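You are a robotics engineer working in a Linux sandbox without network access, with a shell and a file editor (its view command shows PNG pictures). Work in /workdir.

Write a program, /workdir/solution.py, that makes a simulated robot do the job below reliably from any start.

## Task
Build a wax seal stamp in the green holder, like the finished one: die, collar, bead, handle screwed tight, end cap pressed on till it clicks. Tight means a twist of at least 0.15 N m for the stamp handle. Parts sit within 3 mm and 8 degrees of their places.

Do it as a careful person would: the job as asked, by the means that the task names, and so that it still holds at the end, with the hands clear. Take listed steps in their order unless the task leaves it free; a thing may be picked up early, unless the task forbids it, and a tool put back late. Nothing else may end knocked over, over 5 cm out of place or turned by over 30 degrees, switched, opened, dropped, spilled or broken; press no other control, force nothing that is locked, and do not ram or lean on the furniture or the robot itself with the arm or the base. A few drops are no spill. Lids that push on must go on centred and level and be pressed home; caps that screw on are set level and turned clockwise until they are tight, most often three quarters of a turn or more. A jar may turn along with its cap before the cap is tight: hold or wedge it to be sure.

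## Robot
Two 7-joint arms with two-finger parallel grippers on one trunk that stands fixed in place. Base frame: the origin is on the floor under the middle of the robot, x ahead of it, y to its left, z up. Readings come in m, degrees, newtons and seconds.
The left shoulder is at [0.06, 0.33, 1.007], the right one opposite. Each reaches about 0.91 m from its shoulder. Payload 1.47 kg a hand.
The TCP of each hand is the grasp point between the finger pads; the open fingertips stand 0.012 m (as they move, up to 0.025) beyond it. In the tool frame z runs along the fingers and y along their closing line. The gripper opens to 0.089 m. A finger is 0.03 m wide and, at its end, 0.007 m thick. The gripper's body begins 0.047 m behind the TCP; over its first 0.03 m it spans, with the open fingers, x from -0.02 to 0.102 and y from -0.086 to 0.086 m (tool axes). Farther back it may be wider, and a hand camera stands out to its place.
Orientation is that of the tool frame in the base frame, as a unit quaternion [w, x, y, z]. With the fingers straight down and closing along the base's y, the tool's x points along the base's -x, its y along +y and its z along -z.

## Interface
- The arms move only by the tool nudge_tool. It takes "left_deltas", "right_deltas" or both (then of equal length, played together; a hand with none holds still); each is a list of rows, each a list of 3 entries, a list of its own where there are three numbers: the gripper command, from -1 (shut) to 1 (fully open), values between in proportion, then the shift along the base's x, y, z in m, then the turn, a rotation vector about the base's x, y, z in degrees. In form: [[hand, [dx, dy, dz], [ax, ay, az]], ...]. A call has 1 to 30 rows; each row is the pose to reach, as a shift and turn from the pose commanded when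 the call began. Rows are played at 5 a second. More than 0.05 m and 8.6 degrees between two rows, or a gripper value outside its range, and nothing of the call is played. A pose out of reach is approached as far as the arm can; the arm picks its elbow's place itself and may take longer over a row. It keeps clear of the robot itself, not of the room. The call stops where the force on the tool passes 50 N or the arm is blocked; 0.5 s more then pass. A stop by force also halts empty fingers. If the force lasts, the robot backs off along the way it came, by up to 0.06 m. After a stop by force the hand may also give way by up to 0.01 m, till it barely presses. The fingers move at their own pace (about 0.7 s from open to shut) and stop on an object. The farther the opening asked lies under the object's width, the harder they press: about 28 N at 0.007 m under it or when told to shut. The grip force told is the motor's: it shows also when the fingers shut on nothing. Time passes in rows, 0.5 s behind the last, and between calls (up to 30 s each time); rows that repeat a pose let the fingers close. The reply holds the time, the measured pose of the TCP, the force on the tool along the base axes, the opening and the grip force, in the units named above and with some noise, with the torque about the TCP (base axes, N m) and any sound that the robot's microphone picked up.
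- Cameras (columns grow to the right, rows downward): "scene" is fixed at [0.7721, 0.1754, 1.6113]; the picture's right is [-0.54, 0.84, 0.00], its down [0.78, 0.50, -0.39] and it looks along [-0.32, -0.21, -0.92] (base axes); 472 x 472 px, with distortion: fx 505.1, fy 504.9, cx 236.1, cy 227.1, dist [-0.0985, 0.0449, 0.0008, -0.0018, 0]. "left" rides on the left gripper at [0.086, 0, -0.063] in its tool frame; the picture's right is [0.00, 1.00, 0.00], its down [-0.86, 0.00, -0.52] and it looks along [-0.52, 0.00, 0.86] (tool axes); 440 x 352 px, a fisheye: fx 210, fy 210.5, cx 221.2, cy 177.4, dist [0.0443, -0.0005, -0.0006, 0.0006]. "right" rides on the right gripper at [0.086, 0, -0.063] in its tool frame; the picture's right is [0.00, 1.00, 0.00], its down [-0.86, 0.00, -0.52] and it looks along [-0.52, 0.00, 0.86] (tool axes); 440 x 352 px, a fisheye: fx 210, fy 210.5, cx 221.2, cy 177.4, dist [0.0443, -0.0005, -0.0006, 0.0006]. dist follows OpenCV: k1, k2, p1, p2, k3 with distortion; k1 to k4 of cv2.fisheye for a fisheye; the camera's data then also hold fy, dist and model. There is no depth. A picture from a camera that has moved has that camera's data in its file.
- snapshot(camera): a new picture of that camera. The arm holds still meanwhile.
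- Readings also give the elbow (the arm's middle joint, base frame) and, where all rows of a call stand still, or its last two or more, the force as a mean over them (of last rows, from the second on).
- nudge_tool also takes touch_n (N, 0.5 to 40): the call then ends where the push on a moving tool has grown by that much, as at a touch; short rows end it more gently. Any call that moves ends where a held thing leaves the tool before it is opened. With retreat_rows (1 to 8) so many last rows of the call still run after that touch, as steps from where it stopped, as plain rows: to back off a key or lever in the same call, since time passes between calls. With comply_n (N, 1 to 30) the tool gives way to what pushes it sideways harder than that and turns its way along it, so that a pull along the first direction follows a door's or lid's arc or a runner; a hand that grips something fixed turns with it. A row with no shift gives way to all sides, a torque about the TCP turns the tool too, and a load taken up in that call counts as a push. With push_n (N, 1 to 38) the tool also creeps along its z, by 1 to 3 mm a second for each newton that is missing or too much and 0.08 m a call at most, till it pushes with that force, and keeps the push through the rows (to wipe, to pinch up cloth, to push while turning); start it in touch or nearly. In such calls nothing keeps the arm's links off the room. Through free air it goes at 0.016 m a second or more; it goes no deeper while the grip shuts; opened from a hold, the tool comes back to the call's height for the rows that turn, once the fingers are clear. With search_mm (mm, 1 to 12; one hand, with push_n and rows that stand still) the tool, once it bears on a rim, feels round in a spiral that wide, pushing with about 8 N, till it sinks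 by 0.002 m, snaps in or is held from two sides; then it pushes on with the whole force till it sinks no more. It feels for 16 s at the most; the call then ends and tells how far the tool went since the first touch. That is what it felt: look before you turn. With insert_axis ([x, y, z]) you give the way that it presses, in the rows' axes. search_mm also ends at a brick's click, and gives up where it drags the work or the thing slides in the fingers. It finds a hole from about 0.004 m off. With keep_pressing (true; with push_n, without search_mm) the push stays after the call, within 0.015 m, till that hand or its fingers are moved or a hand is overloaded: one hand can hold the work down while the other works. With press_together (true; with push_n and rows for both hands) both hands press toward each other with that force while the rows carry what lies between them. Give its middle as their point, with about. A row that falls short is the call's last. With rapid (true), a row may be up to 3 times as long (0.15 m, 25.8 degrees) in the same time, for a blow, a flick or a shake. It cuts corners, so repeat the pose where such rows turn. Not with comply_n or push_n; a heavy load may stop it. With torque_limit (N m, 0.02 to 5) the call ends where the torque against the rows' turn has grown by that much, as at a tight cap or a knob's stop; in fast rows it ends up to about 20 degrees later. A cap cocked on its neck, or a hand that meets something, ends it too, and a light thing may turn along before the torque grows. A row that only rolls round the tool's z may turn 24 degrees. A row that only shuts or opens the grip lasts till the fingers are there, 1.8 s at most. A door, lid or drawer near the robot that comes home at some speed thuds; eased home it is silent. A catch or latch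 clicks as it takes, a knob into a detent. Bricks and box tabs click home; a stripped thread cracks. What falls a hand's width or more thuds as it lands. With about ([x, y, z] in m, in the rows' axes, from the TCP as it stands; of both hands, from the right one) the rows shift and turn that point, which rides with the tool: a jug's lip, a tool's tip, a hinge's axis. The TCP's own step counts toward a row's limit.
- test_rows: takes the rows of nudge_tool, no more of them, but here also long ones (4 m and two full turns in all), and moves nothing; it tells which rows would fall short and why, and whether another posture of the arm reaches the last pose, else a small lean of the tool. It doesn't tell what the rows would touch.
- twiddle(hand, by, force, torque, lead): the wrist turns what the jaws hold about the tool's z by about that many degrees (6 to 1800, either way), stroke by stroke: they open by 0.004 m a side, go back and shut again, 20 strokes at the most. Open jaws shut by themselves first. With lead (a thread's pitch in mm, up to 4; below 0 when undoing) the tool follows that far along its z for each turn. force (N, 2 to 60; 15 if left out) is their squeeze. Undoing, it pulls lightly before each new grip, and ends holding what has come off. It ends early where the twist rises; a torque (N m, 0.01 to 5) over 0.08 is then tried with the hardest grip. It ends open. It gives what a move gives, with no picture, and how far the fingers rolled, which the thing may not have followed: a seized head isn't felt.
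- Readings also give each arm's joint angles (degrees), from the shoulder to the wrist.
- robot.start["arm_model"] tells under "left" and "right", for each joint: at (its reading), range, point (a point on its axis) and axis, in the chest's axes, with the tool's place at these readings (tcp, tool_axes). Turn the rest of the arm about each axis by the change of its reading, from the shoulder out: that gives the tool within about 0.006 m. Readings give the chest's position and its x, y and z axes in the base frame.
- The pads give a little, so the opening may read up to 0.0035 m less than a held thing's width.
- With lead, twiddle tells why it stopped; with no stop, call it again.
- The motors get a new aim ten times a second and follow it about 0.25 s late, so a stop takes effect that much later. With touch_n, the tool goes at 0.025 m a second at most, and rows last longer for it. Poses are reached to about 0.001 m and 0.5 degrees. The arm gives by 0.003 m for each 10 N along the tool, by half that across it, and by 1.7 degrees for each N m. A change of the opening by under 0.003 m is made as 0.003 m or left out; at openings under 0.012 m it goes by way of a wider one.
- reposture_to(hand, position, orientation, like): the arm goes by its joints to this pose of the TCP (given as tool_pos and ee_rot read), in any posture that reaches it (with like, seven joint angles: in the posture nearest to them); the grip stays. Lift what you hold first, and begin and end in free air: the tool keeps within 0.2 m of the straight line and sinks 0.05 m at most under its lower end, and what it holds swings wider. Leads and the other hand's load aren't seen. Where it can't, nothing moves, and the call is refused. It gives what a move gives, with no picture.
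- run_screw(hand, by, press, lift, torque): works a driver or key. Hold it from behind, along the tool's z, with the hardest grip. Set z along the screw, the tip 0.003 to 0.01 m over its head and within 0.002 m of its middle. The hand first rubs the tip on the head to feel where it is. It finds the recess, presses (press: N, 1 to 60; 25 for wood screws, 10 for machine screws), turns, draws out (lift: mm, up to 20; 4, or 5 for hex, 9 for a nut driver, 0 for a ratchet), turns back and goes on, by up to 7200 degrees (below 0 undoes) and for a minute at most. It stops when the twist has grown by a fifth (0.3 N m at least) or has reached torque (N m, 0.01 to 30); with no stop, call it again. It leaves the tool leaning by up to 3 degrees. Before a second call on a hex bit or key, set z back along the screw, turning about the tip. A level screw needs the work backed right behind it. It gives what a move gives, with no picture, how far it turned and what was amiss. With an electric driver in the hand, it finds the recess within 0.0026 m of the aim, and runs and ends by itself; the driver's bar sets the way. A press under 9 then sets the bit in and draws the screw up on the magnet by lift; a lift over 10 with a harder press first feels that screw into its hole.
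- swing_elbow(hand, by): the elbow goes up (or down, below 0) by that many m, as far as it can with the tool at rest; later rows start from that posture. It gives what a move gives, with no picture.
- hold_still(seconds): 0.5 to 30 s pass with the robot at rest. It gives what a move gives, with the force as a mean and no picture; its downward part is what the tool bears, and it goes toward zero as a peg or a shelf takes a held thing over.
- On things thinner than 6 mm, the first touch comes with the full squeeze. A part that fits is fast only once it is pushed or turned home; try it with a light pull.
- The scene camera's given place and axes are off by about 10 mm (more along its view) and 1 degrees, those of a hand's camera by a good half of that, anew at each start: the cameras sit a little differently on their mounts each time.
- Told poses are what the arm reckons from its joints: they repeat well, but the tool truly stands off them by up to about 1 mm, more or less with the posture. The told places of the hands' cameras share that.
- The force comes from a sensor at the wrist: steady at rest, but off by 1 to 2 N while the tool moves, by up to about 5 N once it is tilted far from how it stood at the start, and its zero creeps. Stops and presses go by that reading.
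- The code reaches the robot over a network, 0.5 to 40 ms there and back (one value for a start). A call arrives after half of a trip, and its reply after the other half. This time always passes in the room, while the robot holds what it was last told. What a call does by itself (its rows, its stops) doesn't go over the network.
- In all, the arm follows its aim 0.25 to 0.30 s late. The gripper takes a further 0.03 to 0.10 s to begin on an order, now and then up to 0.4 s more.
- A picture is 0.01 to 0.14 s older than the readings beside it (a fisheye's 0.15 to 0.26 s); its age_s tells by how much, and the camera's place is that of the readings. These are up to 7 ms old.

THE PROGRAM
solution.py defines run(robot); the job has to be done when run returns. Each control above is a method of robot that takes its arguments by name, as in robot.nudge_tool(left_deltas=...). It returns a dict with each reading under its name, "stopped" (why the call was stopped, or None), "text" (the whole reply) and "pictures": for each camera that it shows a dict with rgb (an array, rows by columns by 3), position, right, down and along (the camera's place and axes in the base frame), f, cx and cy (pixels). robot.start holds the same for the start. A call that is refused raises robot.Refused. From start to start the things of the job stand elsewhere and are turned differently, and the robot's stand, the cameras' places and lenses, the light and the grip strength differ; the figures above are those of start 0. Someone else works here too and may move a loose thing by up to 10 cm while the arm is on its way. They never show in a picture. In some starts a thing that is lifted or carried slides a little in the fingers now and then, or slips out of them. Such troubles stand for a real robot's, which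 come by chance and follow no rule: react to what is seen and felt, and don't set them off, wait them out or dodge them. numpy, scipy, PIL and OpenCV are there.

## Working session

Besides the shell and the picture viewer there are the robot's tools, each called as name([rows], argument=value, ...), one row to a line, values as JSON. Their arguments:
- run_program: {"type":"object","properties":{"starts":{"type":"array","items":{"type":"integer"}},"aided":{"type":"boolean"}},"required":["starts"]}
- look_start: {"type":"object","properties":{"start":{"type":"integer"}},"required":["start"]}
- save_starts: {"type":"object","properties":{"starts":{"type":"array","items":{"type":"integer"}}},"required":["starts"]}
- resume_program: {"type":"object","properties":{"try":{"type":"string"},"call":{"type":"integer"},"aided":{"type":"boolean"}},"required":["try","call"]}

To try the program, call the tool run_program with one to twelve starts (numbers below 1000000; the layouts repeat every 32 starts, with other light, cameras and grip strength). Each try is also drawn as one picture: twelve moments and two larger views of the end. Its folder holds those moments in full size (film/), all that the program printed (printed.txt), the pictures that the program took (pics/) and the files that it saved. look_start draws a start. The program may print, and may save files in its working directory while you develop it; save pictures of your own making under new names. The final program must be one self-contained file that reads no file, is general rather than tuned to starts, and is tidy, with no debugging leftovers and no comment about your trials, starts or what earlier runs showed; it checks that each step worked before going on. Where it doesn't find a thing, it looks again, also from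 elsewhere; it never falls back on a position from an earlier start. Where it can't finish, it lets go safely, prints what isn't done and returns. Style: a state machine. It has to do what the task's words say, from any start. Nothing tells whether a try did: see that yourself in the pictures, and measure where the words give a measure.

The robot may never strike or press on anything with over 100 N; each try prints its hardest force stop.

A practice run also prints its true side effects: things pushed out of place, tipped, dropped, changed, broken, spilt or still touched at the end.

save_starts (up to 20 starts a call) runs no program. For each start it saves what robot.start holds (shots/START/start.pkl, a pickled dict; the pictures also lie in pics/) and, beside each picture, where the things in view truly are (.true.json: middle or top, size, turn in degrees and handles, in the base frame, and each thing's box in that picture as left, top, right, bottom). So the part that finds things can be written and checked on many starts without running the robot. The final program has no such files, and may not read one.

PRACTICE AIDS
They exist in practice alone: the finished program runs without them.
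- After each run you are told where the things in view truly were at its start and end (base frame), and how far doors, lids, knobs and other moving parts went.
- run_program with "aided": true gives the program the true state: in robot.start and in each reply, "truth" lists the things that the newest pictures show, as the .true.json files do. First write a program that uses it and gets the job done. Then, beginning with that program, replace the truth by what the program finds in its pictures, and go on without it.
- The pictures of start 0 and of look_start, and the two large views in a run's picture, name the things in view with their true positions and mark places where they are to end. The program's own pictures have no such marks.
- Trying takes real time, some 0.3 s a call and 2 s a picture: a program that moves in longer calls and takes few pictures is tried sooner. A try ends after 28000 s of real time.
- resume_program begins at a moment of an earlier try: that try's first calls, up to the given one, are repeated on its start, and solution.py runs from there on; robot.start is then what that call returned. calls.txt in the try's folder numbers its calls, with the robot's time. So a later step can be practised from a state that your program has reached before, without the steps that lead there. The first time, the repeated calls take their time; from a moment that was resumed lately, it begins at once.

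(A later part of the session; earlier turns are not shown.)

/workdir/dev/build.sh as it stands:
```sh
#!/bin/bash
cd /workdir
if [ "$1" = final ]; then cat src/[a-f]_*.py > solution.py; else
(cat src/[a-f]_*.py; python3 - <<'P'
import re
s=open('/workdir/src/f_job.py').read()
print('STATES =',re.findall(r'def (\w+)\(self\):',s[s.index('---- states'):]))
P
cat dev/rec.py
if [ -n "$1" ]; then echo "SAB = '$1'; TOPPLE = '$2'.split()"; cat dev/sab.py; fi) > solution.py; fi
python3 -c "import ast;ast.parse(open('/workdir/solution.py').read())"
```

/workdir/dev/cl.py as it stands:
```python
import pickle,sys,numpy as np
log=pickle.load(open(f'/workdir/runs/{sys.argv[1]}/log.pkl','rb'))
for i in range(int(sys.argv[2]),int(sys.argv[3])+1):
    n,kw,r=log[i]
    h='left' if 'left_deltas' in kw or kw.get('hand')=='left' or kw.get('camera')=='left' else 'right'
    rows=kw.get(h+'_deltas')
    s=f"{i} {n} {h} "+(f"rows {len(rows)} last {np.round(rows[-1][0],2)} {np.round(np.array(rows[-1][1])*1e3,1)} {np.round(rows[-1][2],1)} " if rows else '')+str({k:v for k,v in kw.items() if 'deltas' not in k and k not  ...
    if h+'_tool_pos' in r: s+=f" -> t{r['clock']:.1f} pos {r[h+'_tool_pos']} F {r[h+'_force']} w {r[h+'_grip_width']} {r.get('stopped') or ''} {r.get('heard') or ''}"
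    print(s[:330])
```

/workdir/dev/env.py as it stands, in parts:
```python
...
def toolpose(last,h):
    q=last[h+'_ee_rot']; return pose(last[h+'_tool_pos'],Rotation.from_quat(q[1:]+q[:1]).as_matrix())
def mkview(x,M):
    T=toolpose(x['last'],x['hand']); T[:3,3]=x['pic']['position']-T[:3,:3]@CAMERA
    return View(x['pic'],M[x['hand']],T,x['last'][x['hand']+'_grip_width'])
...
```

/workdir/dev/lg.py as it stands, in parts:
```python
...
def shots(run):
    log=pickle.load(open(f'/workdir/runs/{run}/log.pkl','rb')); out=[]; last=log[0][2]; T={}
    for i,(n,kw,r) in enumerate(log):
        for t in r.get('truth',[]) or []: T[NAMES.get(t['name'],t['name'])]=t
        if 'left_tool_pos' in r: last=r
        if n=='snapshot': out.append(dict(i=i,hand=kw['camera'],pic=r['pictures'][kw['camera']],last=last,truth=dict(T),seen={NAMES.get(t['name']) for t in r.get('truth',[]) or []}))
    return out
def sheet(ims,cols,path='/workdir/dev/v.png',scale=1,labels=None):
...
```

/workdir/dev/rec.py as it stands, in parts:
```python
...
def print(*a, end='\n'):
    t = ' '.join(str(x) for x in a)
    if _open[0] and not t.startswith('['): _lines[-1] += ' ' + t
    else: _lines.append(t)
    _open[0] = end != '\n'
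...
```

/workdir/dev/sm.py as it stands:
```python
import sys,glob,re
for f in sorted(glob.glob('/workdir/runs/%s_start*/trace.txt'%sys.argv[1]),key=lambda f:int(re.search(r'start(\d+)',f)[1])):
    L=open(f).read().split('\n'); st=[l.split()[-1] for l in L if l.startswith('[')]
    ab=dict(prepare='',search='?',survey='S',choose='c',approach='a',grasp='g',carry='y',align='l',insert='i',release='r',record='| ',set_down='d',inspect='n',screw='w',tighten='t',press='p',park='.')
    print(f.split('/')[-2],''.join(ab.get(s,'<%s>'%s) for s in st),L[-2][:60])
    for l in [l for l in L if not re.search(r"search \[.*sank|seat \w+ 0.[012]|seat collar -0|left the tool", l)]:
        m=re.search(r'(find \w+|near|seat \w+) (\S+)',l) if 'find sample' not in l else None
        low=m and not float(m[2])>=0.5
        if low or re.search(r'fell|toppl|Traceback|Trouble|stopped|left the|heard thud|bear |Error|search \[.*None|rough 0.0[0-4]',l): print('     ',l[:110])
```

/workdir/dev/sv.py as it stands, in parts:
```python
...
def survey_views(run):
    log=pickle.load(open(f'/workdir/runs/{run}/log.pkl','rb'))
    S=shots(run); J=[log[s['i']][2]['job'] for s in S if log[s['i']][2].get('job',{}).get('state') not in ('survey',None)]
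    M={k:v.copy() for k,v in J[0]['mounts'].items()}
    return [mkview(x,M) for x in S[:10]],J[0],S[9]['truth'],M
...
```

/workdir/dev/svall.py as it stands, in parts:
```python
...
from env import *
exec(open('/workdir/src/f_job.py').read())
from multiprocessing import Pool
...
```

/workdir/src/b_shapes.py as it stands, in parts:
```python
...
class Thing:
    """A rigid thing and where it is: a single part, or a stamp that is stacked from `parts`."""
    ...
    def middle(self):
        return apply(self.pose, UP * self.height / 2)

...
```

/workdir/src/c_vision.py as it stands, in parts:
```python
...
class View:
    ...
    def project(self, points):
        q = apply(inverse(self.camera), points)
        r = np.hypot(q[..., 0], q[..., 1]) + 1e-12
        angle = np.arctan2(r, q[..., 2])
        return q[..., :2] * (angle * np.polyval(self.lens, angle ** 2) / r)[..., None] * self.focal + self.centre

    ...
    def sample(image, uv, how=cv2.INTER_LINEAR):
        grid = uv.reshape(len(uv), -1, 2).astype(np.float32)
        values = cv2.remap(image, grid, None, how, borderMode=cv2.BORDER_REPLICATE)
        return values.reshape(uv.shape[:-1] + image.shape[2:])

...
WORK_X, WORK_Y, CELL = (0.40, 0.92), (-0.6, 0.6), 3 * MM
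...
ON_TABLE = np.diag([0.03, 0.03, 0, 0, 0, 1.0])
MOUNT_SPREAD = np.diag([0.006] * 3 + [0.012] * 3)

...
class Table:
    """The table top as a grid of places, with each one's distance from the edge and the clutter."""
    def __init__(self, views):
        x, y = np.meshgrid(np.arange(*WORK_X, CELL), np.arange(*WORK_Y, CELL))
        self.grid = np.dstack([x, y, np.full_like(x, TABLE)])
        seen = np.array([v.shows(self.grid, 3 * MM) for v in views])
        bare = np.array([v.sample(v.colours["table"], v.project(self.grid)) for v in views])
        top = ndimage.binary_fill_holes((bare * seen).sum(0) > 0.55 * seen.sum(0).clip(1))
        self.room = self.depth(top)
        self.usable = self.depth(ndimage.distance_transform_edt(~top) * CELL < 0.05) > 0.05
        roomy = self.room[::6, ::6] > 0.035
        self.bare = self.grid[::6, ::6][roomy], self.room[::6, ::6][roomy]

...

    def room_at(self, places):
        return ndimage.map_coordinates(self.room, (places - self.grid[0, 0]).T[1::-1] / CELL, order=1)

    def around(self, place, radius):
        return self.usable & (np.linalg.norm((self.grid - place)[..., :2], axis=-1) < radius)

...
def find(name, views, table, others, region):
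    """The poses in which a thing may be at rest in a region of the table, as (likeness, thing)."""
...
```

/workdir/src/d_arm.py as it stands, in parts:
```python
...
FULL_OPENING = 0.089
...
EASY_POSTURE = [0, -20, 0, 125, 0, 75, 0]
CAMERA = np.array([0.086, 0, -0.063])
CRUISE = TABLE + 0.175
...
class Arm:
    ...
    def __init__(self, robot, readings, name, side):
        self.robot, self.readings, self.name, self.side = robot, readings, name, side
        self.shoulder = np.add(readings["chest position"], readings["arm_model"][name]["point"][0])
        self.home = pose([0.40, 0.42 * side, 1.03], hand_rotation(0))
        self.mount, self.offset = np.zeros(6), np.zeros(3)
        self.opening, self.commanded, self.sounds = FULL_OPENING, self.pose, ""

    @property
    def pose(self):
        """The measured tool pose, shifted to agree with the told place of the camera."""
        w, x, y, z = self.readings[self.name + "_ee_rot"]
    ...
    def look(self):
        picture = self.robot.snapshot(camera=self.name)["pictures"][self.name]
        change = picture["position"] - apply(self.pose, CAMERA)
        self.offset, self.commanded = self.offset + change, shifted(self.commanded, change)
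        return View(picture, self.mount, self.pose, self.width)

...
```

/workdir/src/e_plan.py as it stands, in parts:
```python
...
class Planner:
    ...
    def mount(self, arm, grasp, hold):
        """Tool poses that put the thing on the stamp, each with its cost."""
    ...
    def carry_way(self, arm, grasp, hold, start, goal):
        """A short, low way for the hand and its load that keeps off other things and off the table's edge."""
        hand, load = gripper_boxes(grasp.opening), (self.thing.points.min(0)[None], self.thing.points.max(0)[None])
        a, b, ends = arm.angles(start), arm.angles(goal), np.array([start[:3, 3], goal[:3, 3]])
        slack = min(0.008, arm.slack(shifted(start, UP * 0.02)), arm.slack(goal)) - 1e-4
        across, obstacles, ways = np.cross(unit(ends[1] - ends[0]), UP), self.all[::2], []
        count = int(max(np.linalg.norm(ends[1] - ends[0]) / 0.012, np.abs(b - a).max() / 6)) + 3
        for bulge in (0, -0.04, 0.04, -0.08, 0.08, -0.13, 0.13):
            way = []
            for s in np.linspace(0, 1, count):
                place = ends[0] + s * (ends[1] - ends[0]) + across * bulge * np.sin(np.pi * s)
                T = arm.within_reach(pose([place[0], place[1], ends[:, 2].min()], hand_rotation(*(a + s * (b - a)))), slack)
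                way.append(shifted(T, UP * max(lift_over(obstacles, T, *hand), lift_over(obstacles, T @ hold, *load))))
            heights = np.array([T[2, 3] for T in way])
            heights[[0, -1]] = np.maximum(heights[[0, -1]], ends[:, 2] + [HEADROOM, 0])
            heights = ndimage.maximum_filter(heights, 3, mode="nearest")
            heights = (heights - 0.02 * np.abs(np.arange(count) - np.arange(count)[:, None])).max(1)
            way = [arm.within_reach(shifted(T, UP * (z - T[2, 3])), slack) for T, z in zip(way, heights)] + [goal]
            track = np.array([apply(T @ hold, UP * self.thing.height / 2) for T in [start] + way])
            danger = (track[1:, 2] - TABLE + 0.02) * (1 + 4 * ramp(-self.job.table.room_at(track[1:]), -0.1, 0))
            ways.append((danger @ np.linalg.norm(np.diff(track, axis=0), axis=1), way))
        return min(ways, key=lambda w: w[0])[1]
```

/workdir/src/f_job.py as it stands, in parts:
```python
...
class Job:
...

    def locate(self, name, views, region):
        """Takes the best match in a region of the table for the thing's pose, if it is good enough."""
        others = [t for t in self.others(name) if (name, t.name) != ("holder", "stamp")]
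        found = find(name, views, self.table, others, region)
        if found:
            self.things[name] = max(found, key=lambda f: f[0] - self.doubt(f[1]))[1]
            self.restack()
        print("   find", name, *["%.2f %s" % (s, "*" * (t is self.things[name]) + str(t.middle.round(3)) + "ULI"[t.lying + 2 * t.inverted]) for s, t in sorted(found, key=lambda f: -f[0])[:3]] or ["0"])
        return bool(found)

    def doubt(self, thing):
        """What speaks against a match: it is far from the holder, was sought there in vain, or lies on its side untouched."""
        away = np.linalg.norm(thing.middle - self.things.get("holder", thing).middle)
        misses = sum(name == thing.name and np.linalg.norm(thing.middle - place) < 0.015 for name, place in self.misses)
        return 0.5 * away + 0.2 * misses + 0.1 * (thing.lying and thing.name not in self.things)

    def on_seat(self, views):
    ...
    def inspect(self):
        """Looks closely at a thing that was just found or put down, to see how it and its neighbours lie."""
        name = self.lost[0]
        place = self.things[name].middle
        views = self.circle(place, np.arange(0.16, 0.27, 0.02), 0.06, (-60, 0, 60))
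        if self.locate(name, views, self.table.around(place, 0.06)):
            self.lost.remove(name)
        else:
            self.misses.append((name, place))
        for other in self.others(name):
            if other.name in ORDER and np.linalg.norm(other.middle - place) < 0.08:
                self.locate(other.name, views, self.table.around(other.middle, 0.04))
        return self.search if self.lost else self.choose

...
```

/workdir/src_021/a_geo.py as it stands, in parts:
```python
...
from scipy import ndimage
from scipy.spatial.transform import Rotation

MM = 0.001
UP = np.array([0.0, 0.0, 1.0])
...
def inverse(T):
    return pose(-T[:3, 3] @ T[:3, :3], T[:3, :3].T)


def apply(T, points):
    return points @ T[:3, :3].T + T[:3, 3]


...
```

```bash
cd /workdir && cp -r src src_026 && python3 - <<'E'
import re
def sub(f,a,b):
    s=open(f).read(); assert s.count(a)==1,(f,a,s.count(a)); open(f,'w').write(s.replace(a,b))
sub('src/d_arm.py','''        self.opening, self.commanded, self.sounds = FULL_OPENING, self.pose, ""
''','''        self.opening, self.commanded, self.sounds = FULL_OPENING, self.pose, ""
        told = apply(inverse(self.pose), np.array(readings["pictures"][name]["position"]))
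        self.camera = told if np.linalg.norm(told - CAMERA) > 2 * MM else CAMERA
        self.mount[2] = (CAMERA - self.camera) @ CAMERA_AXIS
''')
sub('src/d_arm.py','CAMERA = np.array([0.086, 0, -0.063])','CAMERA, CAMERA_AXIS = np.array([[0.086, 0, -0.063], [-0.52, 0, 0.86]])')
sub('src/d_arm.py','apply(self.pose, CAMERA)','apply(self.pose, self.camera)')
sub('src/c_vision.py','MOUNT_SPREAD = np.diag([0.006] * 3 + [0.012] * 3)','MOUNT_SPREAD = np.diag([0.006, 0.006, 0.011, 0.012, 0.012, 0.012])')
sub('src/c_vision.py','''        top = ndimage.binary_fill_holes((bare * seen).sum(0) > 0.55 * seen.sum(0).clip(1))
''','''        bare = (bare * seen).sum(0) > 0.55 * seen.sum(0).clip(1)
        top = ndimage.binary_fill_holes(bare)
        self.clutter = ndimage.gaussian_filter(1.0 - bare, 0.02 / CELL)
''')
sub('src/c_vision.py','''    def room_at(self, places):
        return ndimage.map_coordinates(self.room, (places - self.grid[0, 0]).T[1::-1] / CELL, order=1)
''','''    def read(self, layer, places):
        return ndimage.map_coordinates(layer, (places - self.grid[0, 0]).T[1::-1] / CELL, order=1)
''')
sub('src/e_plan.py','self.job.table.room_at(track[1:])','self.job.table.read(self.job.table.room, track[1:])')
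E
cd dev && python3 - <<'E'
s=open('env.py').read()
s=s.replace("T=toolpose(x['last'],x['hand']); T[:3,3]=x['pic']['position']-T[:3,:3]@CAMERA","T=toolpose(x['last'],x['hand']); c=x['camera']; T[:3,3]=x['pic']['position']-T[:3,:3]@(c if np.linalg.norm(c-CAMERA)>2*MM else CAMERA)")
open('env.py','w').write(s)
s=open('lg.py').read()
s=s.replace("    for i,(n,kw,r) in enumerate(log):","""    from scipy.spatial.transform import Rotation
    cam={h:Rotation.from_quat(last[h+'_ee_rot'][1:]+last[h+'_ee_rot'][:1]).inv().apply(np.subtract(last['pictures'][h]['position'],last[h+'_tool_pos'])) for h in ('left','right')}
    for i,(n,kw,r) in enumerate(log):""").replace("dict(i=i,","dict(i=i,camera=cam[kw['camera']],")
open('lg.py','w').write(s)
E
cat > q3.py <<'E'
import sys,glob,os
from env import *
from sv import survey_views
from multiprocessing import Pool
def one(run):
    V,J,truth,M=survey_views(run); tb=Table(V)
    T=[Thing(n,p) for n,p in J['things'].items() if n!='collar']
    F=find('collar',V,tb,T,tb.usable); c=np.array(truth['collar']['centre'])
    return run+' '+' '.join('%s%.2f/%.2f'%('*'*int(np.linalg.norm((t.middle-c)[:2])<0.012),s,tb.read(tb.clutter,t.middle[None])[0])+('' if np.linalg.norm((t.middle-c)[:2])<0.012 else str(t.middle[:2])) for s,t in sorted(F,key=lambda f:-f[0]))+' | '+' '.join('%s %.2f'%(t.name[:3],tb.read(tb.clutter,t.middle[None])[0]) for t in T)
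if __name__=='__main__':
    runs=[os.path.basename(os.path.dirname(f)) for p in sys.argv[1:] for f in sorted(glob.glob(f'/workdir/runs/{p}*/log.pkl'))]
    with Pool(2) as P:
        for o in P.imap(one,runs): print(o,flush=True)
E
python3 q3.py 026 025 024 023 022
```

```text
026_start56 *0.64/0.05 0.47/0.81[ 0.87 -0.15] *0.46/0.07 0.46/0.81[ 0.85 -0.24] 0.42/0.83[ 0.84 -0.24] | hol 0.96 sam 0.42 bea 0.26 han 0.48 die 0.33 cap 0.44
026_start58 *0.73/0.10 0.58/0.38[0.86 0.37] *0.48/0.10 0.46/0.77[ 0.85 -0.19] 0.45/0.78[ 0.84 -0.18] | hol 0.96 sam 0.45 bea 0.26 han 0.53 die 0.32 cap 0.27
026_start59 *0.75/0.04 *0.57/0.04 0.44/0.42[0.86 0.  ] | hol 0.96 sam 0.38 bea 0.26 han 0.62 die 0.35 cap 0.30
026_start60 *0.88/0.03 *0.62/0.03 0.49/0.81[ 0.85 -0.24] 0.39/0.33[ 0.8  -0.38] 0.39/0.82[ 0.84 -0.24] 0.39/0.23[ 0.79 -0.37] | hol 0.97 sam 0.45 bea 0.26 han 0.56 die 0.35 cap 0.28
026_start61 *0.79/0.01 *0.52/0.01 | hol 0.97 sam 0.43 bea 0.33 han 0.68 die 0.35 cap 0.32
026_start63 *0.78/0.06 0.48/0.80[ 0.85 -0.19] *0.48/0.06 0.44/0.80[ 0.85 -0.19] | hol 0.97 sam 0.41 bea 0.26 han 0.52 die 0.30 cap 0.26
025_start47 *0.64/0.05 | hol 0.97 sam 0.46 bea 0.24 han 0.47 die 0.33 cap 0.32
025_start51 *0.66/0.00 *0.49/0.00 0.43/0.84[ 0.85 -0.09] 0.43/0.84[ 0.84 -0.09] 0.41/0.55[0.82 0.04] 0.38/0.45[0.82 0.03] | hol 0.95 sam 0.33 bea 0.28 han 0.43 die 0.31 cap 0.28
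025_start54 *0.75/0.04 *0.56/0.05 0.40/0.34[ 0.85 -0.05] | hol 0.97 sam 0.41 bea 0.34 han 0.48 die 0.34 cap 0.30
025_start55 *0.76/0.02 *0.52/0.02 0.37/0.38[0.86 0.06] | hol 0.96 sam 0.35 bea 0.25 han 0.59 die 0.31 cap 0.31
024_start40 *0.83/0.07 *0.57/0.07 0.42/0.31[0.85 0.  ] 0.36/0.32[ 0.84 -0.28] 0.35/0.30[ 0.84 -0.28] | hol 0.97 sam 0.48 bea 0.24 han 0.62 die 0.31 cap 0.26
024_start42 *0.78/0.03 *0.57/0.02 0.39/0.21[ 0.8  -0.46] | hol 0.96 sam 0.44 bea 0.30 han 0.51 die 0.34 cap 0.27
024_start46 *0.92/0.03 *0.54/0.03 0.40/0.50[ 0.79 -0.48] 0.40/0.40[ 0.86 -0.05] 0.36/0.37[ 0.85 -0.05] | hol 0.97 sam 0.43 bea 0.26 han 0.48 die 0.33 cap 0.28
023_start40 *0.81/0.08 *0.56/0.08 0.41/0.30[0.85 0.  ] 0.36/0.36[ 0.84 -0.27] 0.36/0.27[ 0.84 -0.27] | hol 0.97 sam 0.48 bea 0.24 die 0.30 cap 0.27 han 0.61
023_start41 *0.85/0.02 *0.58/0.01 0.47/0.40[ 0.86 -0.05] | hol 0.96 sam 0.46 bea 0.26 han 0.50 die 0.31 cap 0.27
023_start43 *0.74/0.04 0.51/0.79[ 0.85 -0.29] *0.48/0.04 0.41/0.80[ 0.85 -0.28] | hol 0.97 sam 0.42 bea 0.27 han 0.50 die 0.34 cap 0.32
022_start34 *0.73/0.06 *0.59/0.06 0.37/0.35[0.85 0.06] 0.36/0.34[ 0.85 -0.24] | hol 0.97 sam 0.34 bea 0.25 han 0.50 die 0.34 cap 0.30
022_start35 *0.78/0.06 *0.62/0.06 | hol 0.96 sam 0.36 bea 0.27 han 0.59 die 0.32 cap 0.27
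022_start36 *0.80/0.06 *0.55/0.05 0.47/0.86[ 0.85 -0.29] 0.45/0.35[ 0.79 -0.42] 0.40/0.45[ 0.8  -0.43] 0.40/0.87[ 0.84 -0.28] | hol 0.97 sam 0.43 bea 0.25 han 0.55 die 0.36 cap 0.28
022_start38 *0.76/0.02 *0.57/0.03 | hol 0.96 sam 0.43 bea 0.25 han 0.55 die 0.32 cap 0.28
```

```bash
cd /workdir && python3 - <<'E'
def sub(f,a,b):
    s=open(f).read(); assert s.count(a)==1,(f,a,s.count(a)); open(f,'w').write(s.replace(a,b))
sub('src/c_vision.py','''        bare = np.array([v.sample(v.colours["table"], v.project(self.grid)) for v in views])
        bare = (bare * seen).sum(0) > 0.55 * seen.sum(0).clip(1)
        top = ndimage.binary_fill_holes(bare)
        self.clutter = ndimage.gaussian_filter(1.0 - bare, 0.02 / CELL)
''','''        bare, green = (sum(v.sample(v.colours[colour], v.project(self.grid)) * s for v, s in zip(views, seen))
                       > 0.55 * seen.sum(0).clip(1) for colour in ("table", "green"))
        top = ndimage.binary_fill_holes(bare)
        self.clutter = ndimage.gaussian_filter(1.0 - (bare | green), 0.02 / CELL)
''')
sub('src/f_job.py','''    def locate(self, name, views, region):''','''    def locate(self, name, views, region, least=0.0):''')
sub('src/f_job.py','''        found = find(name, views, self.table, others, region)
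''','''        found = [f for f in find(name, views, self.table, others, region) if f[0] > least]
''')
sub('src/f_job.py','''        """What speaks against a match: it is far from the holder, was sought there in vain, or lies on its side untouched."""
''','''        """What speaks against a match: far from the holder, amid clutter, sought there in vain, or tipped over."""
''')
sub('src/f_job.py','''        return 0.5 * away + 0.2 * misses + 0.1 * (thing.lying and thing.name not in self.things)
''','''        clutter = self.table.read(self.table.clutter, thing.middle[None])[0]
        return 0.5 * away + 0.4 * clutter + 0.15 * min(misses, 2) + 0.1 * (thing.lying and thing.name not in self.things)
''')
sub('src/f_job.py','''self.table.around(other.middle, 0.04))''','''self.table.around(other.middle, 0.04), least=0.5)''')
E
cd dev && python3 svall.py 026 025
```

```text
026_start56 hol .67 sam .60 bea .93(.59L) han .75(.37L@0.76,0.48) die .73(.24L@0.59,-0.17) cap .74(.61L) col .65(.52L)
026_start58 hol .74 sam .51 bea .87(.53L) han .58 die .73 cap .60(.38L) col .77(.61L@0.86,0.37)
026_start59 hol .86 sam .54 bea .90(.55L) han .66 die .79(.26L@0.77,-0.18) cap .89(.39L) col .82(.55L)
026_start60 hol .87 sam .72 bea .85(.49L) han .78(.37L@0.89,0.47) die .89(.26U@0.72,-0.09) cap .92(.45L) col .88(.64L)
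026_start61 hol .66 sam .63 bea .93(.50L) han .80(.24L@0.52,0.46) die .89(.24L) cap .86(.41L) col .79(.49L)
026_start63 hol .57 sam .58 bea .94(.54L) han .77(.28U@0.86,0.35) die .90(.26L@0.86,-0.15) cap .91(.36L) col .78(.48L)
025_start47 hol .84 sam .51 bea .97(.42L) han .76(.26U@0.71,0.03) die .89(.27U@0.76,-0.13) cap .85(.49L) col .91(.63L)
025_start51 hol .89 sam .64 bea .94(.55L) han .77 die .84(.27U@0.66,0.12) cap .94(.47L) col .64(.49L)
025_start54 hol .89 sam .60 bea .93(.45L) han .55 die .72(.22L) cap .90(.41L) col .78(.59L)
025_start55 hol .85 sam .62 bea .94(.48L) han .68(.34L@0.9,0.38) die .81(.29U@0.61,0.19) cap .94(.37L) col .80(.58L)
```

```bash
cd /workdir && dev/build.sh && grep -c . solution.py && grep -n "SAB" solution.py | head -2
```

```text
1292
```

run_program(starts=[63,914,916,933,100,101,102,103], aided=true)

```text
start 63: the program ran to its end; ended at 543 s after 173 calls; force stops 0; side effects: none; picture: runs/029_start63/film.png
truly, at the start (base frame, m): die holder middle [0.665, -0.105, 0.773], turned 89.0 degrees; square bee die middle [0.673, 0.045, 0.784], turned -77.0 degrees; stamp collar middle [0.594, 0.044, 0.766], turned 67.0 degrees; porcelain bead middle [0.552, -0.147, 0.766], turned -141.0 degrees; stamp handle middle [0.519, 0.073, 0.775], turned -52.0 degrees; brass end cap middle [0.614, 0.141, 0.766], turned 37.0 degrees; finished seal stamp middle [0.64, -0.215, 0.811], turned -100.0 degrees
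truly, at the end (base frame, m): die holder middle [0.665, -0.112, 0.773], turned 89.0 degrees; square bee die middle [0.665, -0.112, 0.806], turned -90.0 degrees; stamp collar middle [0.666, -0.112, 0.801], turned 67.0 degrees; porcelain bead middle [0.666, -0.112, 0.813], turned -156.0 degrees; stamp handle middle [0.665, -0.112, 0.849], turned -127.0 degrees; brass end cap middle [0.665, -0.112, 0.878], turned 8.0 degrees; finished seal stamp middle [0.64, -0.215, 0.811], turned -100.0 degrees
truly, parts that move: red diamond book cover turns from 0 (shut) to 178 (open) degrees: -0 at the start, -0 to -0 on the way, -0 at the end; top check of the blue pad turns from 0 (shut) to 170 (open) degrees: -0 at the start, -0 to -0 on the way, -0 at the end; top check of the purple pad turns from 0 (shut) to 170 (open) degrees: -0 at the start, -0 to -0 on the way, -0 at the end
The stamp is built.

start 914: the program ran to its end; ended at 431 s after 120 calls; force stops 0; side effects: none; picture: runs/029_start914/film.png
truly, at the start (base frame, m): die holder middle [0.691, -0.032, 0.773], turned -137.0 degrees; square bee die middle [0.562, -0.003, 0.784], turned 3.0 degrees; stamp collar middle [0.561, 0.084, 0.766], turned -35.0 degrees; porcelain bead middle [0.63, -0.261, 0.766], turned -65.0 degrees; stamp handle middle [0.651, -0.157, 0.775], turned 57.0 degrees; brass end cap middle [0.569, -0.163, 0.766], turned -36.0 degrees; finished seal stamp middle [0.69, -0.315, 0.811], turned -100.0 degrees
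truly, at the end (base frame, m): die holder middle [0.691, -0.031, 0.773], turned -139.0 degrees; square bee die middle [0.691, -0.031, 0.806], turned -48.0 degrees; stamp collar middle [0.691, -0.031, 0.801], turned -49.0 degrees; porcelain bead middle [0.691, -0.031, 0.813], turned -49.0 degrees; stamp handle middle [0.691, -0.031, 0.849], turned 93.0 degrees; brass end cap middle [0.691, -0.031, 0.878], turned -30.0 degrees; finished seal stamp middle [0.69, -0.315, 0.811], turned -100.0 degrees
truly, parts that move: red diamond book cover turns from 0 (shut) to 178 (open) degrees: -0 at the start, -0 to -0 on the way, -0 at the end; top check of the blue pad turns from 0 (shut) to 170 (open) degrees: -0 at the start, -0 to -0 on the way, -0 at the end; top check of the purple pad turns from 0 (shut) to 170 (open) degrees: -0 at the start, -0 to -0 on the way, -0 at the end
The stamp is built.

start 916: the program ran to its end; ended at 500 s after 148 calls; force stops 0; side effects: none; picture: runs/029_start916/film.png
truly, at the start (base frame, m): die holder middle [0.676, 0.071, 0.773], turned -165.0 degrees; square bee die middle [0.568, 0.111, 0.784], turned 158.0 degrees; stamp collar middle [0.607, -0.09, 0.766], turned 68.0 degrees; porcelain bead middle [0.693, -0.077, 0.766], turned -59.0 degrees; stamp handle middle [0.64, 0.19, 0.775], turned -173.0 degrees; brass end cap middle [0.683, -0.153, 0.766], turned -142.0 degrees
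truly, at the end (base frame, m): die holder middle [0.676, 0.071, 0.773], turned -165.0 degrees; square bee die middle [0.676, 0.071, 0.806], turned -165.0 degrees; stamp handle middle [0.676, 0.071, 0.849], turned 145.0 degrees; brass end cap middle [0.676, 0.071, 0.878], turned -69.0 degrees; finished seal stamp middle [0.69, -0.215, 0.811], turned -100.0 degrees
truly, parts that move: top check of the blue pad turns from 0 (shut) to 170 (open) degrees: -0 at the start, -0 to -0 on the way, -0 at the end; top check of the purple pad turns from 0 (shut) to 170 (open) degrees: -0 at the start, -0 to -0 on the way, -0 at the end; red diamond book cover turns from 0 (shut) to 178 (open) degrees: -0 at the start, -0 to -0 on the way, -0 at the end
The stamp is built.

start 933: the program ran to its end; ended at 482 s after 144 calls; force stops 0; side effects: none; picture: runs/029_start933/film.png
truly, at the start (base frame, m): die holder middle [0.668, -0.024, 0.773], turned 69.0 degrees; square bee die middle [0.647, 0.084, 0.784], turned -77.0 degrees; stamp collar middle [0.611, -0.14, 0.766], turned 47.0 degrees; porcelain bead middle [0.616, 0.153, 0.766], turned -175.0 degrees; stamp handle middle [0.68, -0.13, 0.775], turned -54.0 degrees; brass end cap middle [0.686, 0.134, 0.766], turned -66.0 degrees; finished seal stamp middle [0.69, -0.215, 0.811], turned -100.0 degrees
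truly, at the end (base frame, m): die holder middle [0.668, -0.024, 0.773], turned 68.0 degrees; square bee die middle [0.668, -0.024, 0.806], turned -111.0 degrees; stamp collar middle [0.669, -0.024, 0.801], turned 50.0 degrees; porcelain bead middle [0.669, -0.025, 0.813], turned 171.0 degrees; stamp handle middle [0.668, -0.024, 0.849], turned -121.0 degrees; brass end cap middle [0.668, -0.024, 0.878], turned -100.0 degrees; finished seal stamp middle [0.69, -0.215, 0.811], turned -100.0 degrees
truly, parts that move: top check of the blue pad turns from 0 (shut) to 170 (open) degrees: -0 at the start, -0 to -0 on the way, -0 at the end; top check of the purple pad turns from 0 (shut) to 170 (open) degrees: -0 at the start, -0 to -0 on the way, -0 at the end; red diamond book cover turns from 0 (shut) to 178 (open) degrees: -0 at the start, -0 to -0 on the way, -0 at the end
The stamp is built.

start 100: the program ran to its end; ended at 447 s after 124 calls; force stops 0; side effects: none; picture: runs/029_start100/film.png
truly, at the start (base frame, m): die holder middle [0.66, 0.046, 0.773], turned -136.0 degrees; square bee die middle [0.715, -0.108, 0.784], turned -168.0 degrees; stamp collar middle [0.575, -0.287, 0.766], turned -165.0 degrees; porcelain bead middle [0.641, -0.087, 0.766], turned -102.0 degrees; stamp handle middle [0.545, -0.067, 0.775], turned 136.0 degrees; brass end cap middle [0.634, -0.159, 0.766], turned 105.0 degrees; finished seal stamp middle [0.64, -0.315, 0.811], turned -100.0 degrees
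truly, at the end (base frame, m): die holder middle [0.66, 0.046, 0.773], turned -136.0 degrees; square bee die middle [0.66, 0.046, 0.806], turned -135.0 degrees; stamp collar middle [0.661, 0.046, 0.801], turned -154.0 degrees; porcelain bead middle [0.661, 0.046, 0.813], turned -94.0 degrees; stamp handle middle [0.66, 0.046, 0.849], turned -161.0 degrees; brass end cap middle [0.66, 0.046, 0.878], turned 120.0 degrees; finished seal stamp middle [0.64, -0.315, 0.811], turned -100.0 degrees
truly, parts that move: red diamond book cover turns from 0 (shut) to 178 (open) degrees: -0 at the start, -0 to -0 on the way, -0 at the end; top check of the blue pad turns from 0 (shut) to 170 (open) degrees: -0 at the start, -0 to -0 on the way, -0 at the end; top check of the purple pad turns from 0 (shut) to 170 (open) degrees: -0 at the start, -0 to -0 on the way, -0 at the end
The stamp is built.

start 101: the program ran to its end; ended at 458 s after 129 calls; force stops 0; side effects: none; picture: runs/029_start101/film.png
truly, at the start (base frame, m): die holder middle [0.668, -0.024, 0.773], turned 69.0 degrees; square bee die middle [0.647, 0.084, 0.784], turned -77.0 degrees; stamp collar middle [0.611, -0.14, 0.766], turned 47.0 degrees; porcelain bead middle [0.616, 0.153, 0.766], turned -175.0 degrees; stamp handle middle [0.68, -0.13, 0.775], turned -54.0 degrees; brass end cap middle [0.686, 0.134, 0.766], turned -66.0 degrees; finished seal stamp middle [0.69, -0.215, 0.811], turned -100.0 degrees
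truly, at the end (base frame, m): die holder middle [0.668, -0.024, 0.773], turned 69.0 degrees; square bee die middle [0.668, -0.024, 0.806], turned -110.0 degrees; porcelain bead middle [0.669, -0.025, 0.813], turned 173.0 degrees; stamp handle middle [0.668, -0.024, 0.849], turned -120.0 degrees; brass end cap middle [0.668, -0.024, 0.878], turned -84.0 degrees; finished seal stamp middle [0.69, -0.215, 0.811], turned -100.0 degrees
truly, parts that move: red diamond book cover turns from 0 (shut) to 178 (open) degrees: -0 at the start, -0 to -0 on the way, -0 at the end; top check of the blue pad turns from 0 (shut) to 170 (open) degrees: -0 at the start, -0 to -0 on the way, -0 at the end; top check of the purple pad turns from 0 (shut) to 170 (open) degrees: -0 at the start, -0 to -0 on the way, -0 at the end
The stamp is built.

start 102: the program ran to its end; ended at 455 s after 129 calls; force stops 0; side effects: none; picture: runs/029_start102/film.png
truly, at the start (base frame, m): die holder middle [0.626, 0.067, 0.773], turned -92.0 degrees; square bee die middle [0.645, -0.047, 0.784], turned 155.0 degrees; stamp collar middle [0.706, 0.121, 0.766], turned 93.0 degrees; porcelain bead middle [0.745, -0.223, 0.766], turned -170.0 degrees; stamp handle middle [0.611, -0.2, 0.775], turned 169.0 degrees; brass end cap middle [0.723, -0.082, 0.766], turned -34.0 degrees; finished seal stamp middle [0.69, -0.315, 0.811], turned -100.0 degrees
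truly, at the end (base frame, m): die holder middle [0.626, 0.067, 0.773], turned -93.0 degrees; square bee die middle [0.626, 0.067, 0.806], turned 177.0 degrees; stamp collar middle [0.627, 0.068, 0.801], turned 70.0 degrees; porcelain bead middle [0.627, 0.068, 0.813], turned -145.0 degrees; stamp handle middle [0.626, 0.067, 0.849], turned -168.0 degrees; brass end cap middle [0.626, 0.067, 0.878], turned -20.0 degrees; finished seal stamp middle [0.69, -0.315, 0.811], turned -100.0 degrees
truly, parts that move: red diamond book cover turns from 0 (shut) to 178 (open) degrees: -0 at the start, -0 to -0 on the way, -0 at the end
The stamp is built.

start 103: the program ran to its end; ended at 480 s after 137 calls; force stops 0; side effects: none; picture: runs/029_start103/film.png
truly, at the start (base frame, m): die holder middle [0.715, 0.124, 0.773], turned -71.0 degrees; square bee die middle [0.619, 0.118, 0.784], turned 156.0 degrees; stamp collar middle [0.544, 0.068, 0.766], turned -30.0 degrees; porcelain bead middle [0.543, 0.015, 0.766], turned -117.0 degrees; stamp handle middle [0.771, 0.003, 0.775], turned 107.0 degrees; brass end cap middle [0.63, 0.234, 0.766], turned -129.0 degrees; finished seal stamp middle [0.69, -0.015, 0.811], turned -100.0 degrees
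truly, at the end (base frame, m): die holder middle [0.715, 0.124, 0.773], turned -71.0 degrees; square bee die middle [0.715, 0.124, 0.806], turned -159.0 degrees; stamp collar middle [0.716, 0.124, 0.801], turned 27.0 degrees; porcelain bead middle [0.716, 0.124, 0.813], turned -99.0 degrees; stamp handle middle [0.715, 0.124, 0.849], turned 101.0 degrees; brass end cap middle [0.715, 0.124, 0.878], turned -137.0 degrees
truly, parts that move: black album cover turns from 0 (shut) to 178 (open) degrees: -0 at the start, -0 to -0 on the way, -0 at the end; top check of the blue pad turns from 0 (shut) to 170 (open) degrees: -0 at the start, -0 to -0 on the way, -0 at the end; top check of the purple pad turns from 0 (shut) to 170 (open) degrees: -0 at the start, -0 to -0 on the way, -0 at the end
The stamp is built.
```

```bash
cd /workdir && python3 dev/sm.py 029; cat runs/029_start63/trace.txt | head -120
```

```text
029_start63 Scagylli<put_back>ydncagylir| cagylir| cagylir| cagydncagyliwtr| cagy?ncagylipr| . The stamp is built.
         find holder 0.46 *[ 0.657 -0.098  0.773]U
      The cap left the fingers.
029_start100 Scagylir| cagylir| cagylir| cagydncagyliwtr| cagylipr| . The stamp is built.
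         search [-0.96 -0.69] rest -1.7 [0.8, 2.8, 6.0] None
029_start101 Scagylir| cagylir| cagylir| cagydncagyliwtr| cagylipr| . The stamp is built.
029_start102 Scagylir| cagylir| cagylir| cagydncagyliwtr| cagylipr| . The stamp is built.
         search [ 0.36 -1.26] rest -1.0 [-0.2, 1.3, 6.7] None
029_start103 Scagylir| cagylir| cagylir| cagydncagydncagyliwtr| cagylipr| . The stamp is built.
         search [-1.04 -0.93] rest -0.8 [2.2, 9.1, 6.2] None
029_start914 Scagylir| cagylir| cagylir| cagydncagyliwtr| cagylipr| . The stamp is built.
         search [-0.44 -1.23] rest -1.3 [0.7, 0.7, 6.6] None
029_start916 Scagylir| cagylir| cagylir| cagydncagyliwtr| cagy?ncagylipr| . The stamp is built.
      The cap left the fingers.
         search [-1.06 -0.3 ] rest 1.7 [2.2, 0.5, 6.7] None
029_start933 Scagylir| cagylir| cagylir| cagydncagyliwtr| ca?ncagylipr| . The stamp is built.
         near 0.0 [0.3 0.8]
[0 0s] prepare
[2 6s] survey
   find holder 0.46 *[ 0.657 -0.098  0.773]U
   find sample 0.60 *[ 0.641 -0.214  0.81 ]U
   find bead 0.95 *[ 0.553 -0.146  0.767]U 0.53 [ 0.557 -0.146  0.773]L
   find handle 0.78 *[0.52  0.072 0.774]L 0.26 [0.873 0.258 0.774]L 0.25 [0.864 0.261 0.789]U
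   find die 0.90 *[0.673 0.045 0.784]U 0.24 [0.615 0.142 0.784]U 0.23 [0.658 0.055 0.769]L
   find cap 0.91 *[0.613 0.141 0.765]U 0.39 [0.615 0.141 0.773]L 0.27 [ 0.865 -0.15   0.765]U
   find collar 0.75 *[0.594 0.044 0.766]U 0.53 [0.596 0.041 0.77 ]L 0.49 [ 0.793 -0.343  0.77 ]L
[24 56s] choose
die right mount [31.  8.  0.] 0 False [18.  8.  0.] [ 0.66 -0.1 ]
[25 56s] approach
   pic 27 true-believed [-1.  -1.2 -0.5] tilt 0 yaw -77.0
   near 0.91 [-0.3 -0.6]
[27 90s] grasp
[30 96s] carry
[31 100s] align
   pic 32 true-believed [ 10.7   1.4 -10.2] tilt 27 yaw -119.0
   hold [-0.41  0.  ] slid 0.0 0.4 [-0.02]
   holder [-0.17 -7.98] 1.0
[33 101s] align
   pic 34 true-believed [ 11.8   2.1 -10.5] tilt 27 yaw -122.0
   hold [-0.27 -0.63] slid 0.0 0.1 [-0.02]
   holder [ 0.08 -0.06] 1.0
[34 101s] insert
   first [0.56 0.82] entry 12.6 rest 17.4
[37 107s] put_back
[37 107s] carry
[38 111s] set_down
[41 116s] inspect
   pic 46 true-believed [ 14.3   7.  -12.4] tilt 0 yaw -98.0
   pic 48 true-believed [ 14.3   7.  -12.4] tilt 0 yaw -98.0
   pic 50 true-believed [ 14.3   7.  -12.4] tilt 0 yaw -98.0
   find die 0.95 *[0.687 0.051 0.784]U 0.28 [0.689 0.064 0.769]L 0.23 [0.701 0.062 0.772]L
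[50 140s] choose
die right mount [31.  8.  0.] 0 False [39.  8.  0.] [ 0.66 -0.11]
[53 149s] approach
   pic 55 true-believed [ 1.2  1.4 -0.5] tilt 0 yaw -98.0
   near 0.91 [1.3 1.2]
[55 156s] grasp
[58 162s] carry
[59 166s] align
   pic 60 true-believed [ 0.1 -1.4 -0.1] tilt 0 yaw -92.0
   hold [ 0.16 -1.6 ] slid 0.0 1.2 [0.39]
   holder [-0.37  0.47] 1.0
[60 166s] insert
   first [1.02 0.21] entry -4.8 rest -0.0
[62 172s] release
   holder [ 0.05 -0.24] 1.0    seat die 0.75
[65 176s] record
[65 176s] choose
collar right mount [20.  0.  0.] 0 False [20. -0.  0.] [ 0.67 -0.11]
[66 176s] approach
   pic 68 true-believed [-0.5 -1.5  0. ] tilt 0 yaw 67.0
   near 0.77 [-0.7 -1. ]
[68 181s] grasp
[71 187s] carry
[72 192s] align
   pic 73 true-believed [ 0.1 -1.4 -0.1] tilt 1 yaw 67.0
   hold [-0.59 -1.61] slid 0.0 0.0 [0.88]
   holder [0.41 0.17] 1.0 stamp [0.34 0.31] [0.73]
[73 192s] insert
   first [0.02 0.49] entry -36.5 rest -0.1
[76 202s] release
   holder [ 0.01 -0.1 ] 0.96 stamp [0.08 0.42] [0.74]
   seat collar 0.68
[79 206s] record
[79 206s] choose
bead right mount [35.  0.  0.] 0 False [20. -0.  0.] [ 0.67 -0.11]
[80 206s] approach
   pic 82 true-believed [-0.9 -1.2 -0.5] tilt 0 yaw -141.0
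   near 0.99 [-0.  -0.6]
[82 212s] grasp
[85 217s] carry
[86 221s] align
   pic 87 true-believed [ 0.9 -0.6  0.1] tilt 1 yaw -156.0
   hold [-0.18 -1.12] slid 0.0 0.0 [0.78]
   holder [-0.03 -0.18] 1.0 stamp [0.6  0.82] [0.83]
[87 221s] insert
   first [0.34 0.06] entry -24.4 rest -0.2
[90 230s] release
   holder [0.06 0.06] 0.93 stamp [0.09 0.33] [0.45]
   seat bead 0.95
[93 234s] record
[93 234s] choose
handle left stand [308.  40.   0.] 0 False [-88. -42.   0.] [0.56 0.05]
[96 242s] approach
   pic 98 true-believed [-1.1 -1.1  0.7] tilt 82 yaw -52.0
   near 0.9 [-1.3 -2.2]
[98 248s] grasp
[101 253s] carry
[102 258s] set_down
[105 266s] inspect
   pic 107 true-believed [ 0.7 -0.8 -0.4] tilt 0 yaw -86.0
   pic 109 true-believed [ 0.7 -0.8 -0.4] tilt 0 yaw -86.0
   pic 111 true-believed [ 0.7 -0.8 -0.4] tilt 0 yaw -86.0
   find handle 0.78 *[0.562 0.064 0.789]U
[111 280s] choose
handle right mount [38.  0.  0.] 0 False [20. -0.  0.] [ 0.67 -0.11]
[115 292s] approach
   pic 117 true-believed [0.8 0.7 0. ] tilt 0 yaw -86.0
   near 0.94 [1.  1.5]
[117 298s] grasp
[120 304s] carry
[121 309s] align
   pic 122 true-believed [ 0.4 -1.9 -0.1] tilt 1 yaw -104.0
   hold [ 0.46 -1.7 ] slid 0.0 0.0 [0.74]
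   holder [-0.06 -0.18] 1.0 stamp [0.85 1.01] [0.69]
[122 309s] insert
   first [-0.07  0.29] entry -5.7 rest 0.3
[124 315s] screw
   twiddle 540 0.07 540.0 False 0.8769
   twiddle 540 0.07 540.0 False 0.876
   twiddle 540 0.07 353.0 True 0.8751
[127 430s] tighten
   twiddle 36 0.25 9.0 True 0.8752
[128 443s] release
   holder [-0.52  0.4 ] 0.89 stamp [0.55 0.46] [0.25]
   seat handle 0.8
[131 446s] record
```

```bash
cd /workdir/dev && python3 cl.py 029_start63 26 42 && python3 - <<'E'
from env import *
S=shots('029_start63')
sheet([s['pic']['rgb'] for s in S if s['i'] in (27,32,34,60)],2,scale=1.5)
for s in S:
    if s['i'] in (27,32,34): print(s['i'],s['truth']['holder'],s['truth']['die'])
E
```

```text
26 nudge_tool right rows 18 last -0.47 [ 135.7  133.3 -103.7] [-13.9  28.9  11.2] {} -> t90.5 pos [0.6732, 0.044, 0.8427] F [0.0, 0.1, 0.0] w 0.0236  
27 snapshot right {}
28 nudge_tool right rows 4 last -0.47 [-0.2 -0.6 -5.5] [0. 0. 0.] {} -> t92.0 pos [0.6731, 0.0428, 0.8375] F [-0.3, -0.1, 0.0] w 0.0236  
29 nudge_tool right rows 9 last -0.47 [  0.   0. -30.] [0. 0. 0.] {'touch_n': 4} -> t94.3 pos [0.6734, 0.0426, 0.8069] F [0.0, 0.1, 0.0] w 0.0236  
30 nudge_tool right rows 3 last -1.0 [0. 0. 0.] [0. 0. 0.] {} -> t95.7 pos [0.6734, 0.0427, 0.807] F [-0.1, 0.0, 0.1] w 0.0076  
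31 nudge_tool right rows 15 last -1.0 [ -17.8 -152.5   44.8] [ -0.   -0.  -13.9] {} -> t99.5 pos [0.6556, -0.1095, 0.8517] F [-0.2, 0.2, -1.0] w 0.0076  
32 snapshot right {}
33 nudge_tool right rows 4 last -1.0 [ 0.4 -7.5 -0.1] [-0.   0.1 -2.1] {} -> t101.0 pos [0.6559, -0.1169, 0.8523] F [-0.2, 0.2, -0.9] w 0.0076  
34 snapshot right {}
35 nudge_tool right rows 4 last -1.0 [9.9 3.3 0.1] [ 0.  -0.   0.1] {} -> t102.5 pos [0.6654, -0.1136, 0.852] F [-0.4, 0.0, -1.0] w 0.0076  
36 nudge_tool right rows 19 last -1.0 [  0.    0.  -26.8] [0. 0. 0.] {'touch_n': 8} -> t104.8 pos [0.6659, -0.1128, 0.8468] F [-0.7, 0.4, 0.5] w 0.0076 stopped in row 9 (right hand): the force on the tool changed by as much as was asked; the commanded pose now lies on the row's line, as far along as the tool got 
37 nudge_tool right rows 8 last -1.0 [-9.6 -2.7  5.4] [0. 0. 0.] {} -> t107.0 pos [0.6565, -0.1162, 0.8521] F [-0.3, 0.0, -0.8] w 0.0076  
38 nudge_tool right rows 15 last -1.0 [ 17.2 159.5 -29.5] [ 0.  -0.1 15.9] {} -> t110.8 pos [0.6732, 0.0434, 0.8223] F [-0.2, 0.0, -0.8] w 0.0076  
39 nudge_tool right rows 23 last -1.0 [  0.   0. -21.] [0. 0. 0.] {'touch_n': 2} -> t112.5 pos [0.6734, 0.0436, 0.8193] F [-0.2, 0.0, 0.1] w 0.0076 stopped in row 6 (right hand): the force on the tool changed by as much as was asked; the commanded pose now lies on the row's line, as far along as the tool got 
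40 nudge_tool right rows 3 last -0.51 [0. 0. 0.] [0. 0. 0.] {} -> t113.9 pos [0.6734, 0.0436, 0.8193] F [-0.3, 0.1, 0.1] w 0.0216  
41 nudge_tool right rows 9 last -0.51 [ 0.  0. 45.] [0. 0. 0.] {} -> t116.2 pos [0.6733, 0.0432, 0.864] F [-0.1, 0.0, 0.0] w 0.0216  
42 test_rows right rows 4 last -0.51 [-272.3 -464.7  165.7] [ -2.2   7.8 -31.4] {}
27 {'name': 'die holder', 'centre': [0.665, -0.105, 0.773], 'size': [0.085, 0.085, 0.027], 'yaw': 89.0, 'tilt': 0, 'foot_top_z': [0.76, 0.787]} {'name': 'square bee die', 'centre': [0.673, 0.045, 0.784], 'size': [0.025, 0.025, 0.049], 'yaw': -77.0, 'tilt': 0, 'foot_top_z': [0.76, 0.809]}
32 {'name': 'die holder', 'centre': [0.665, -0.112, 0.773], 'size': [0.085, 0.085, 0.027], 'yaw': 89.0, 'tilt': 0, 'foot_top_z': [0.76, 0.787]} {'name': 'square bee die', 'centre': [0.667, -0.106, 0.819], 'size': [0.025, 0.025, 0.049], 'yaw': -119.0, 'tilt': 27, 'foot_top_z': [0.789, 0.849]}
34 {'name': 'die holder', 'centre': [0.665, -0.112, 0.773], 'size': [0.085, 0.085, 0.027], 'yaw': 89.0, 'tilt': 0, 'foot_top_z': [0.76, 0.787]} {'name': 'square bee die', 'centre': [0.668, -0.113, 0.819], 'size': [0.025, 0.025, 0.049], 'yaw': -122.0, 'tilt': 27, 'foot_top_z': [0.79, 0.849]}
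```

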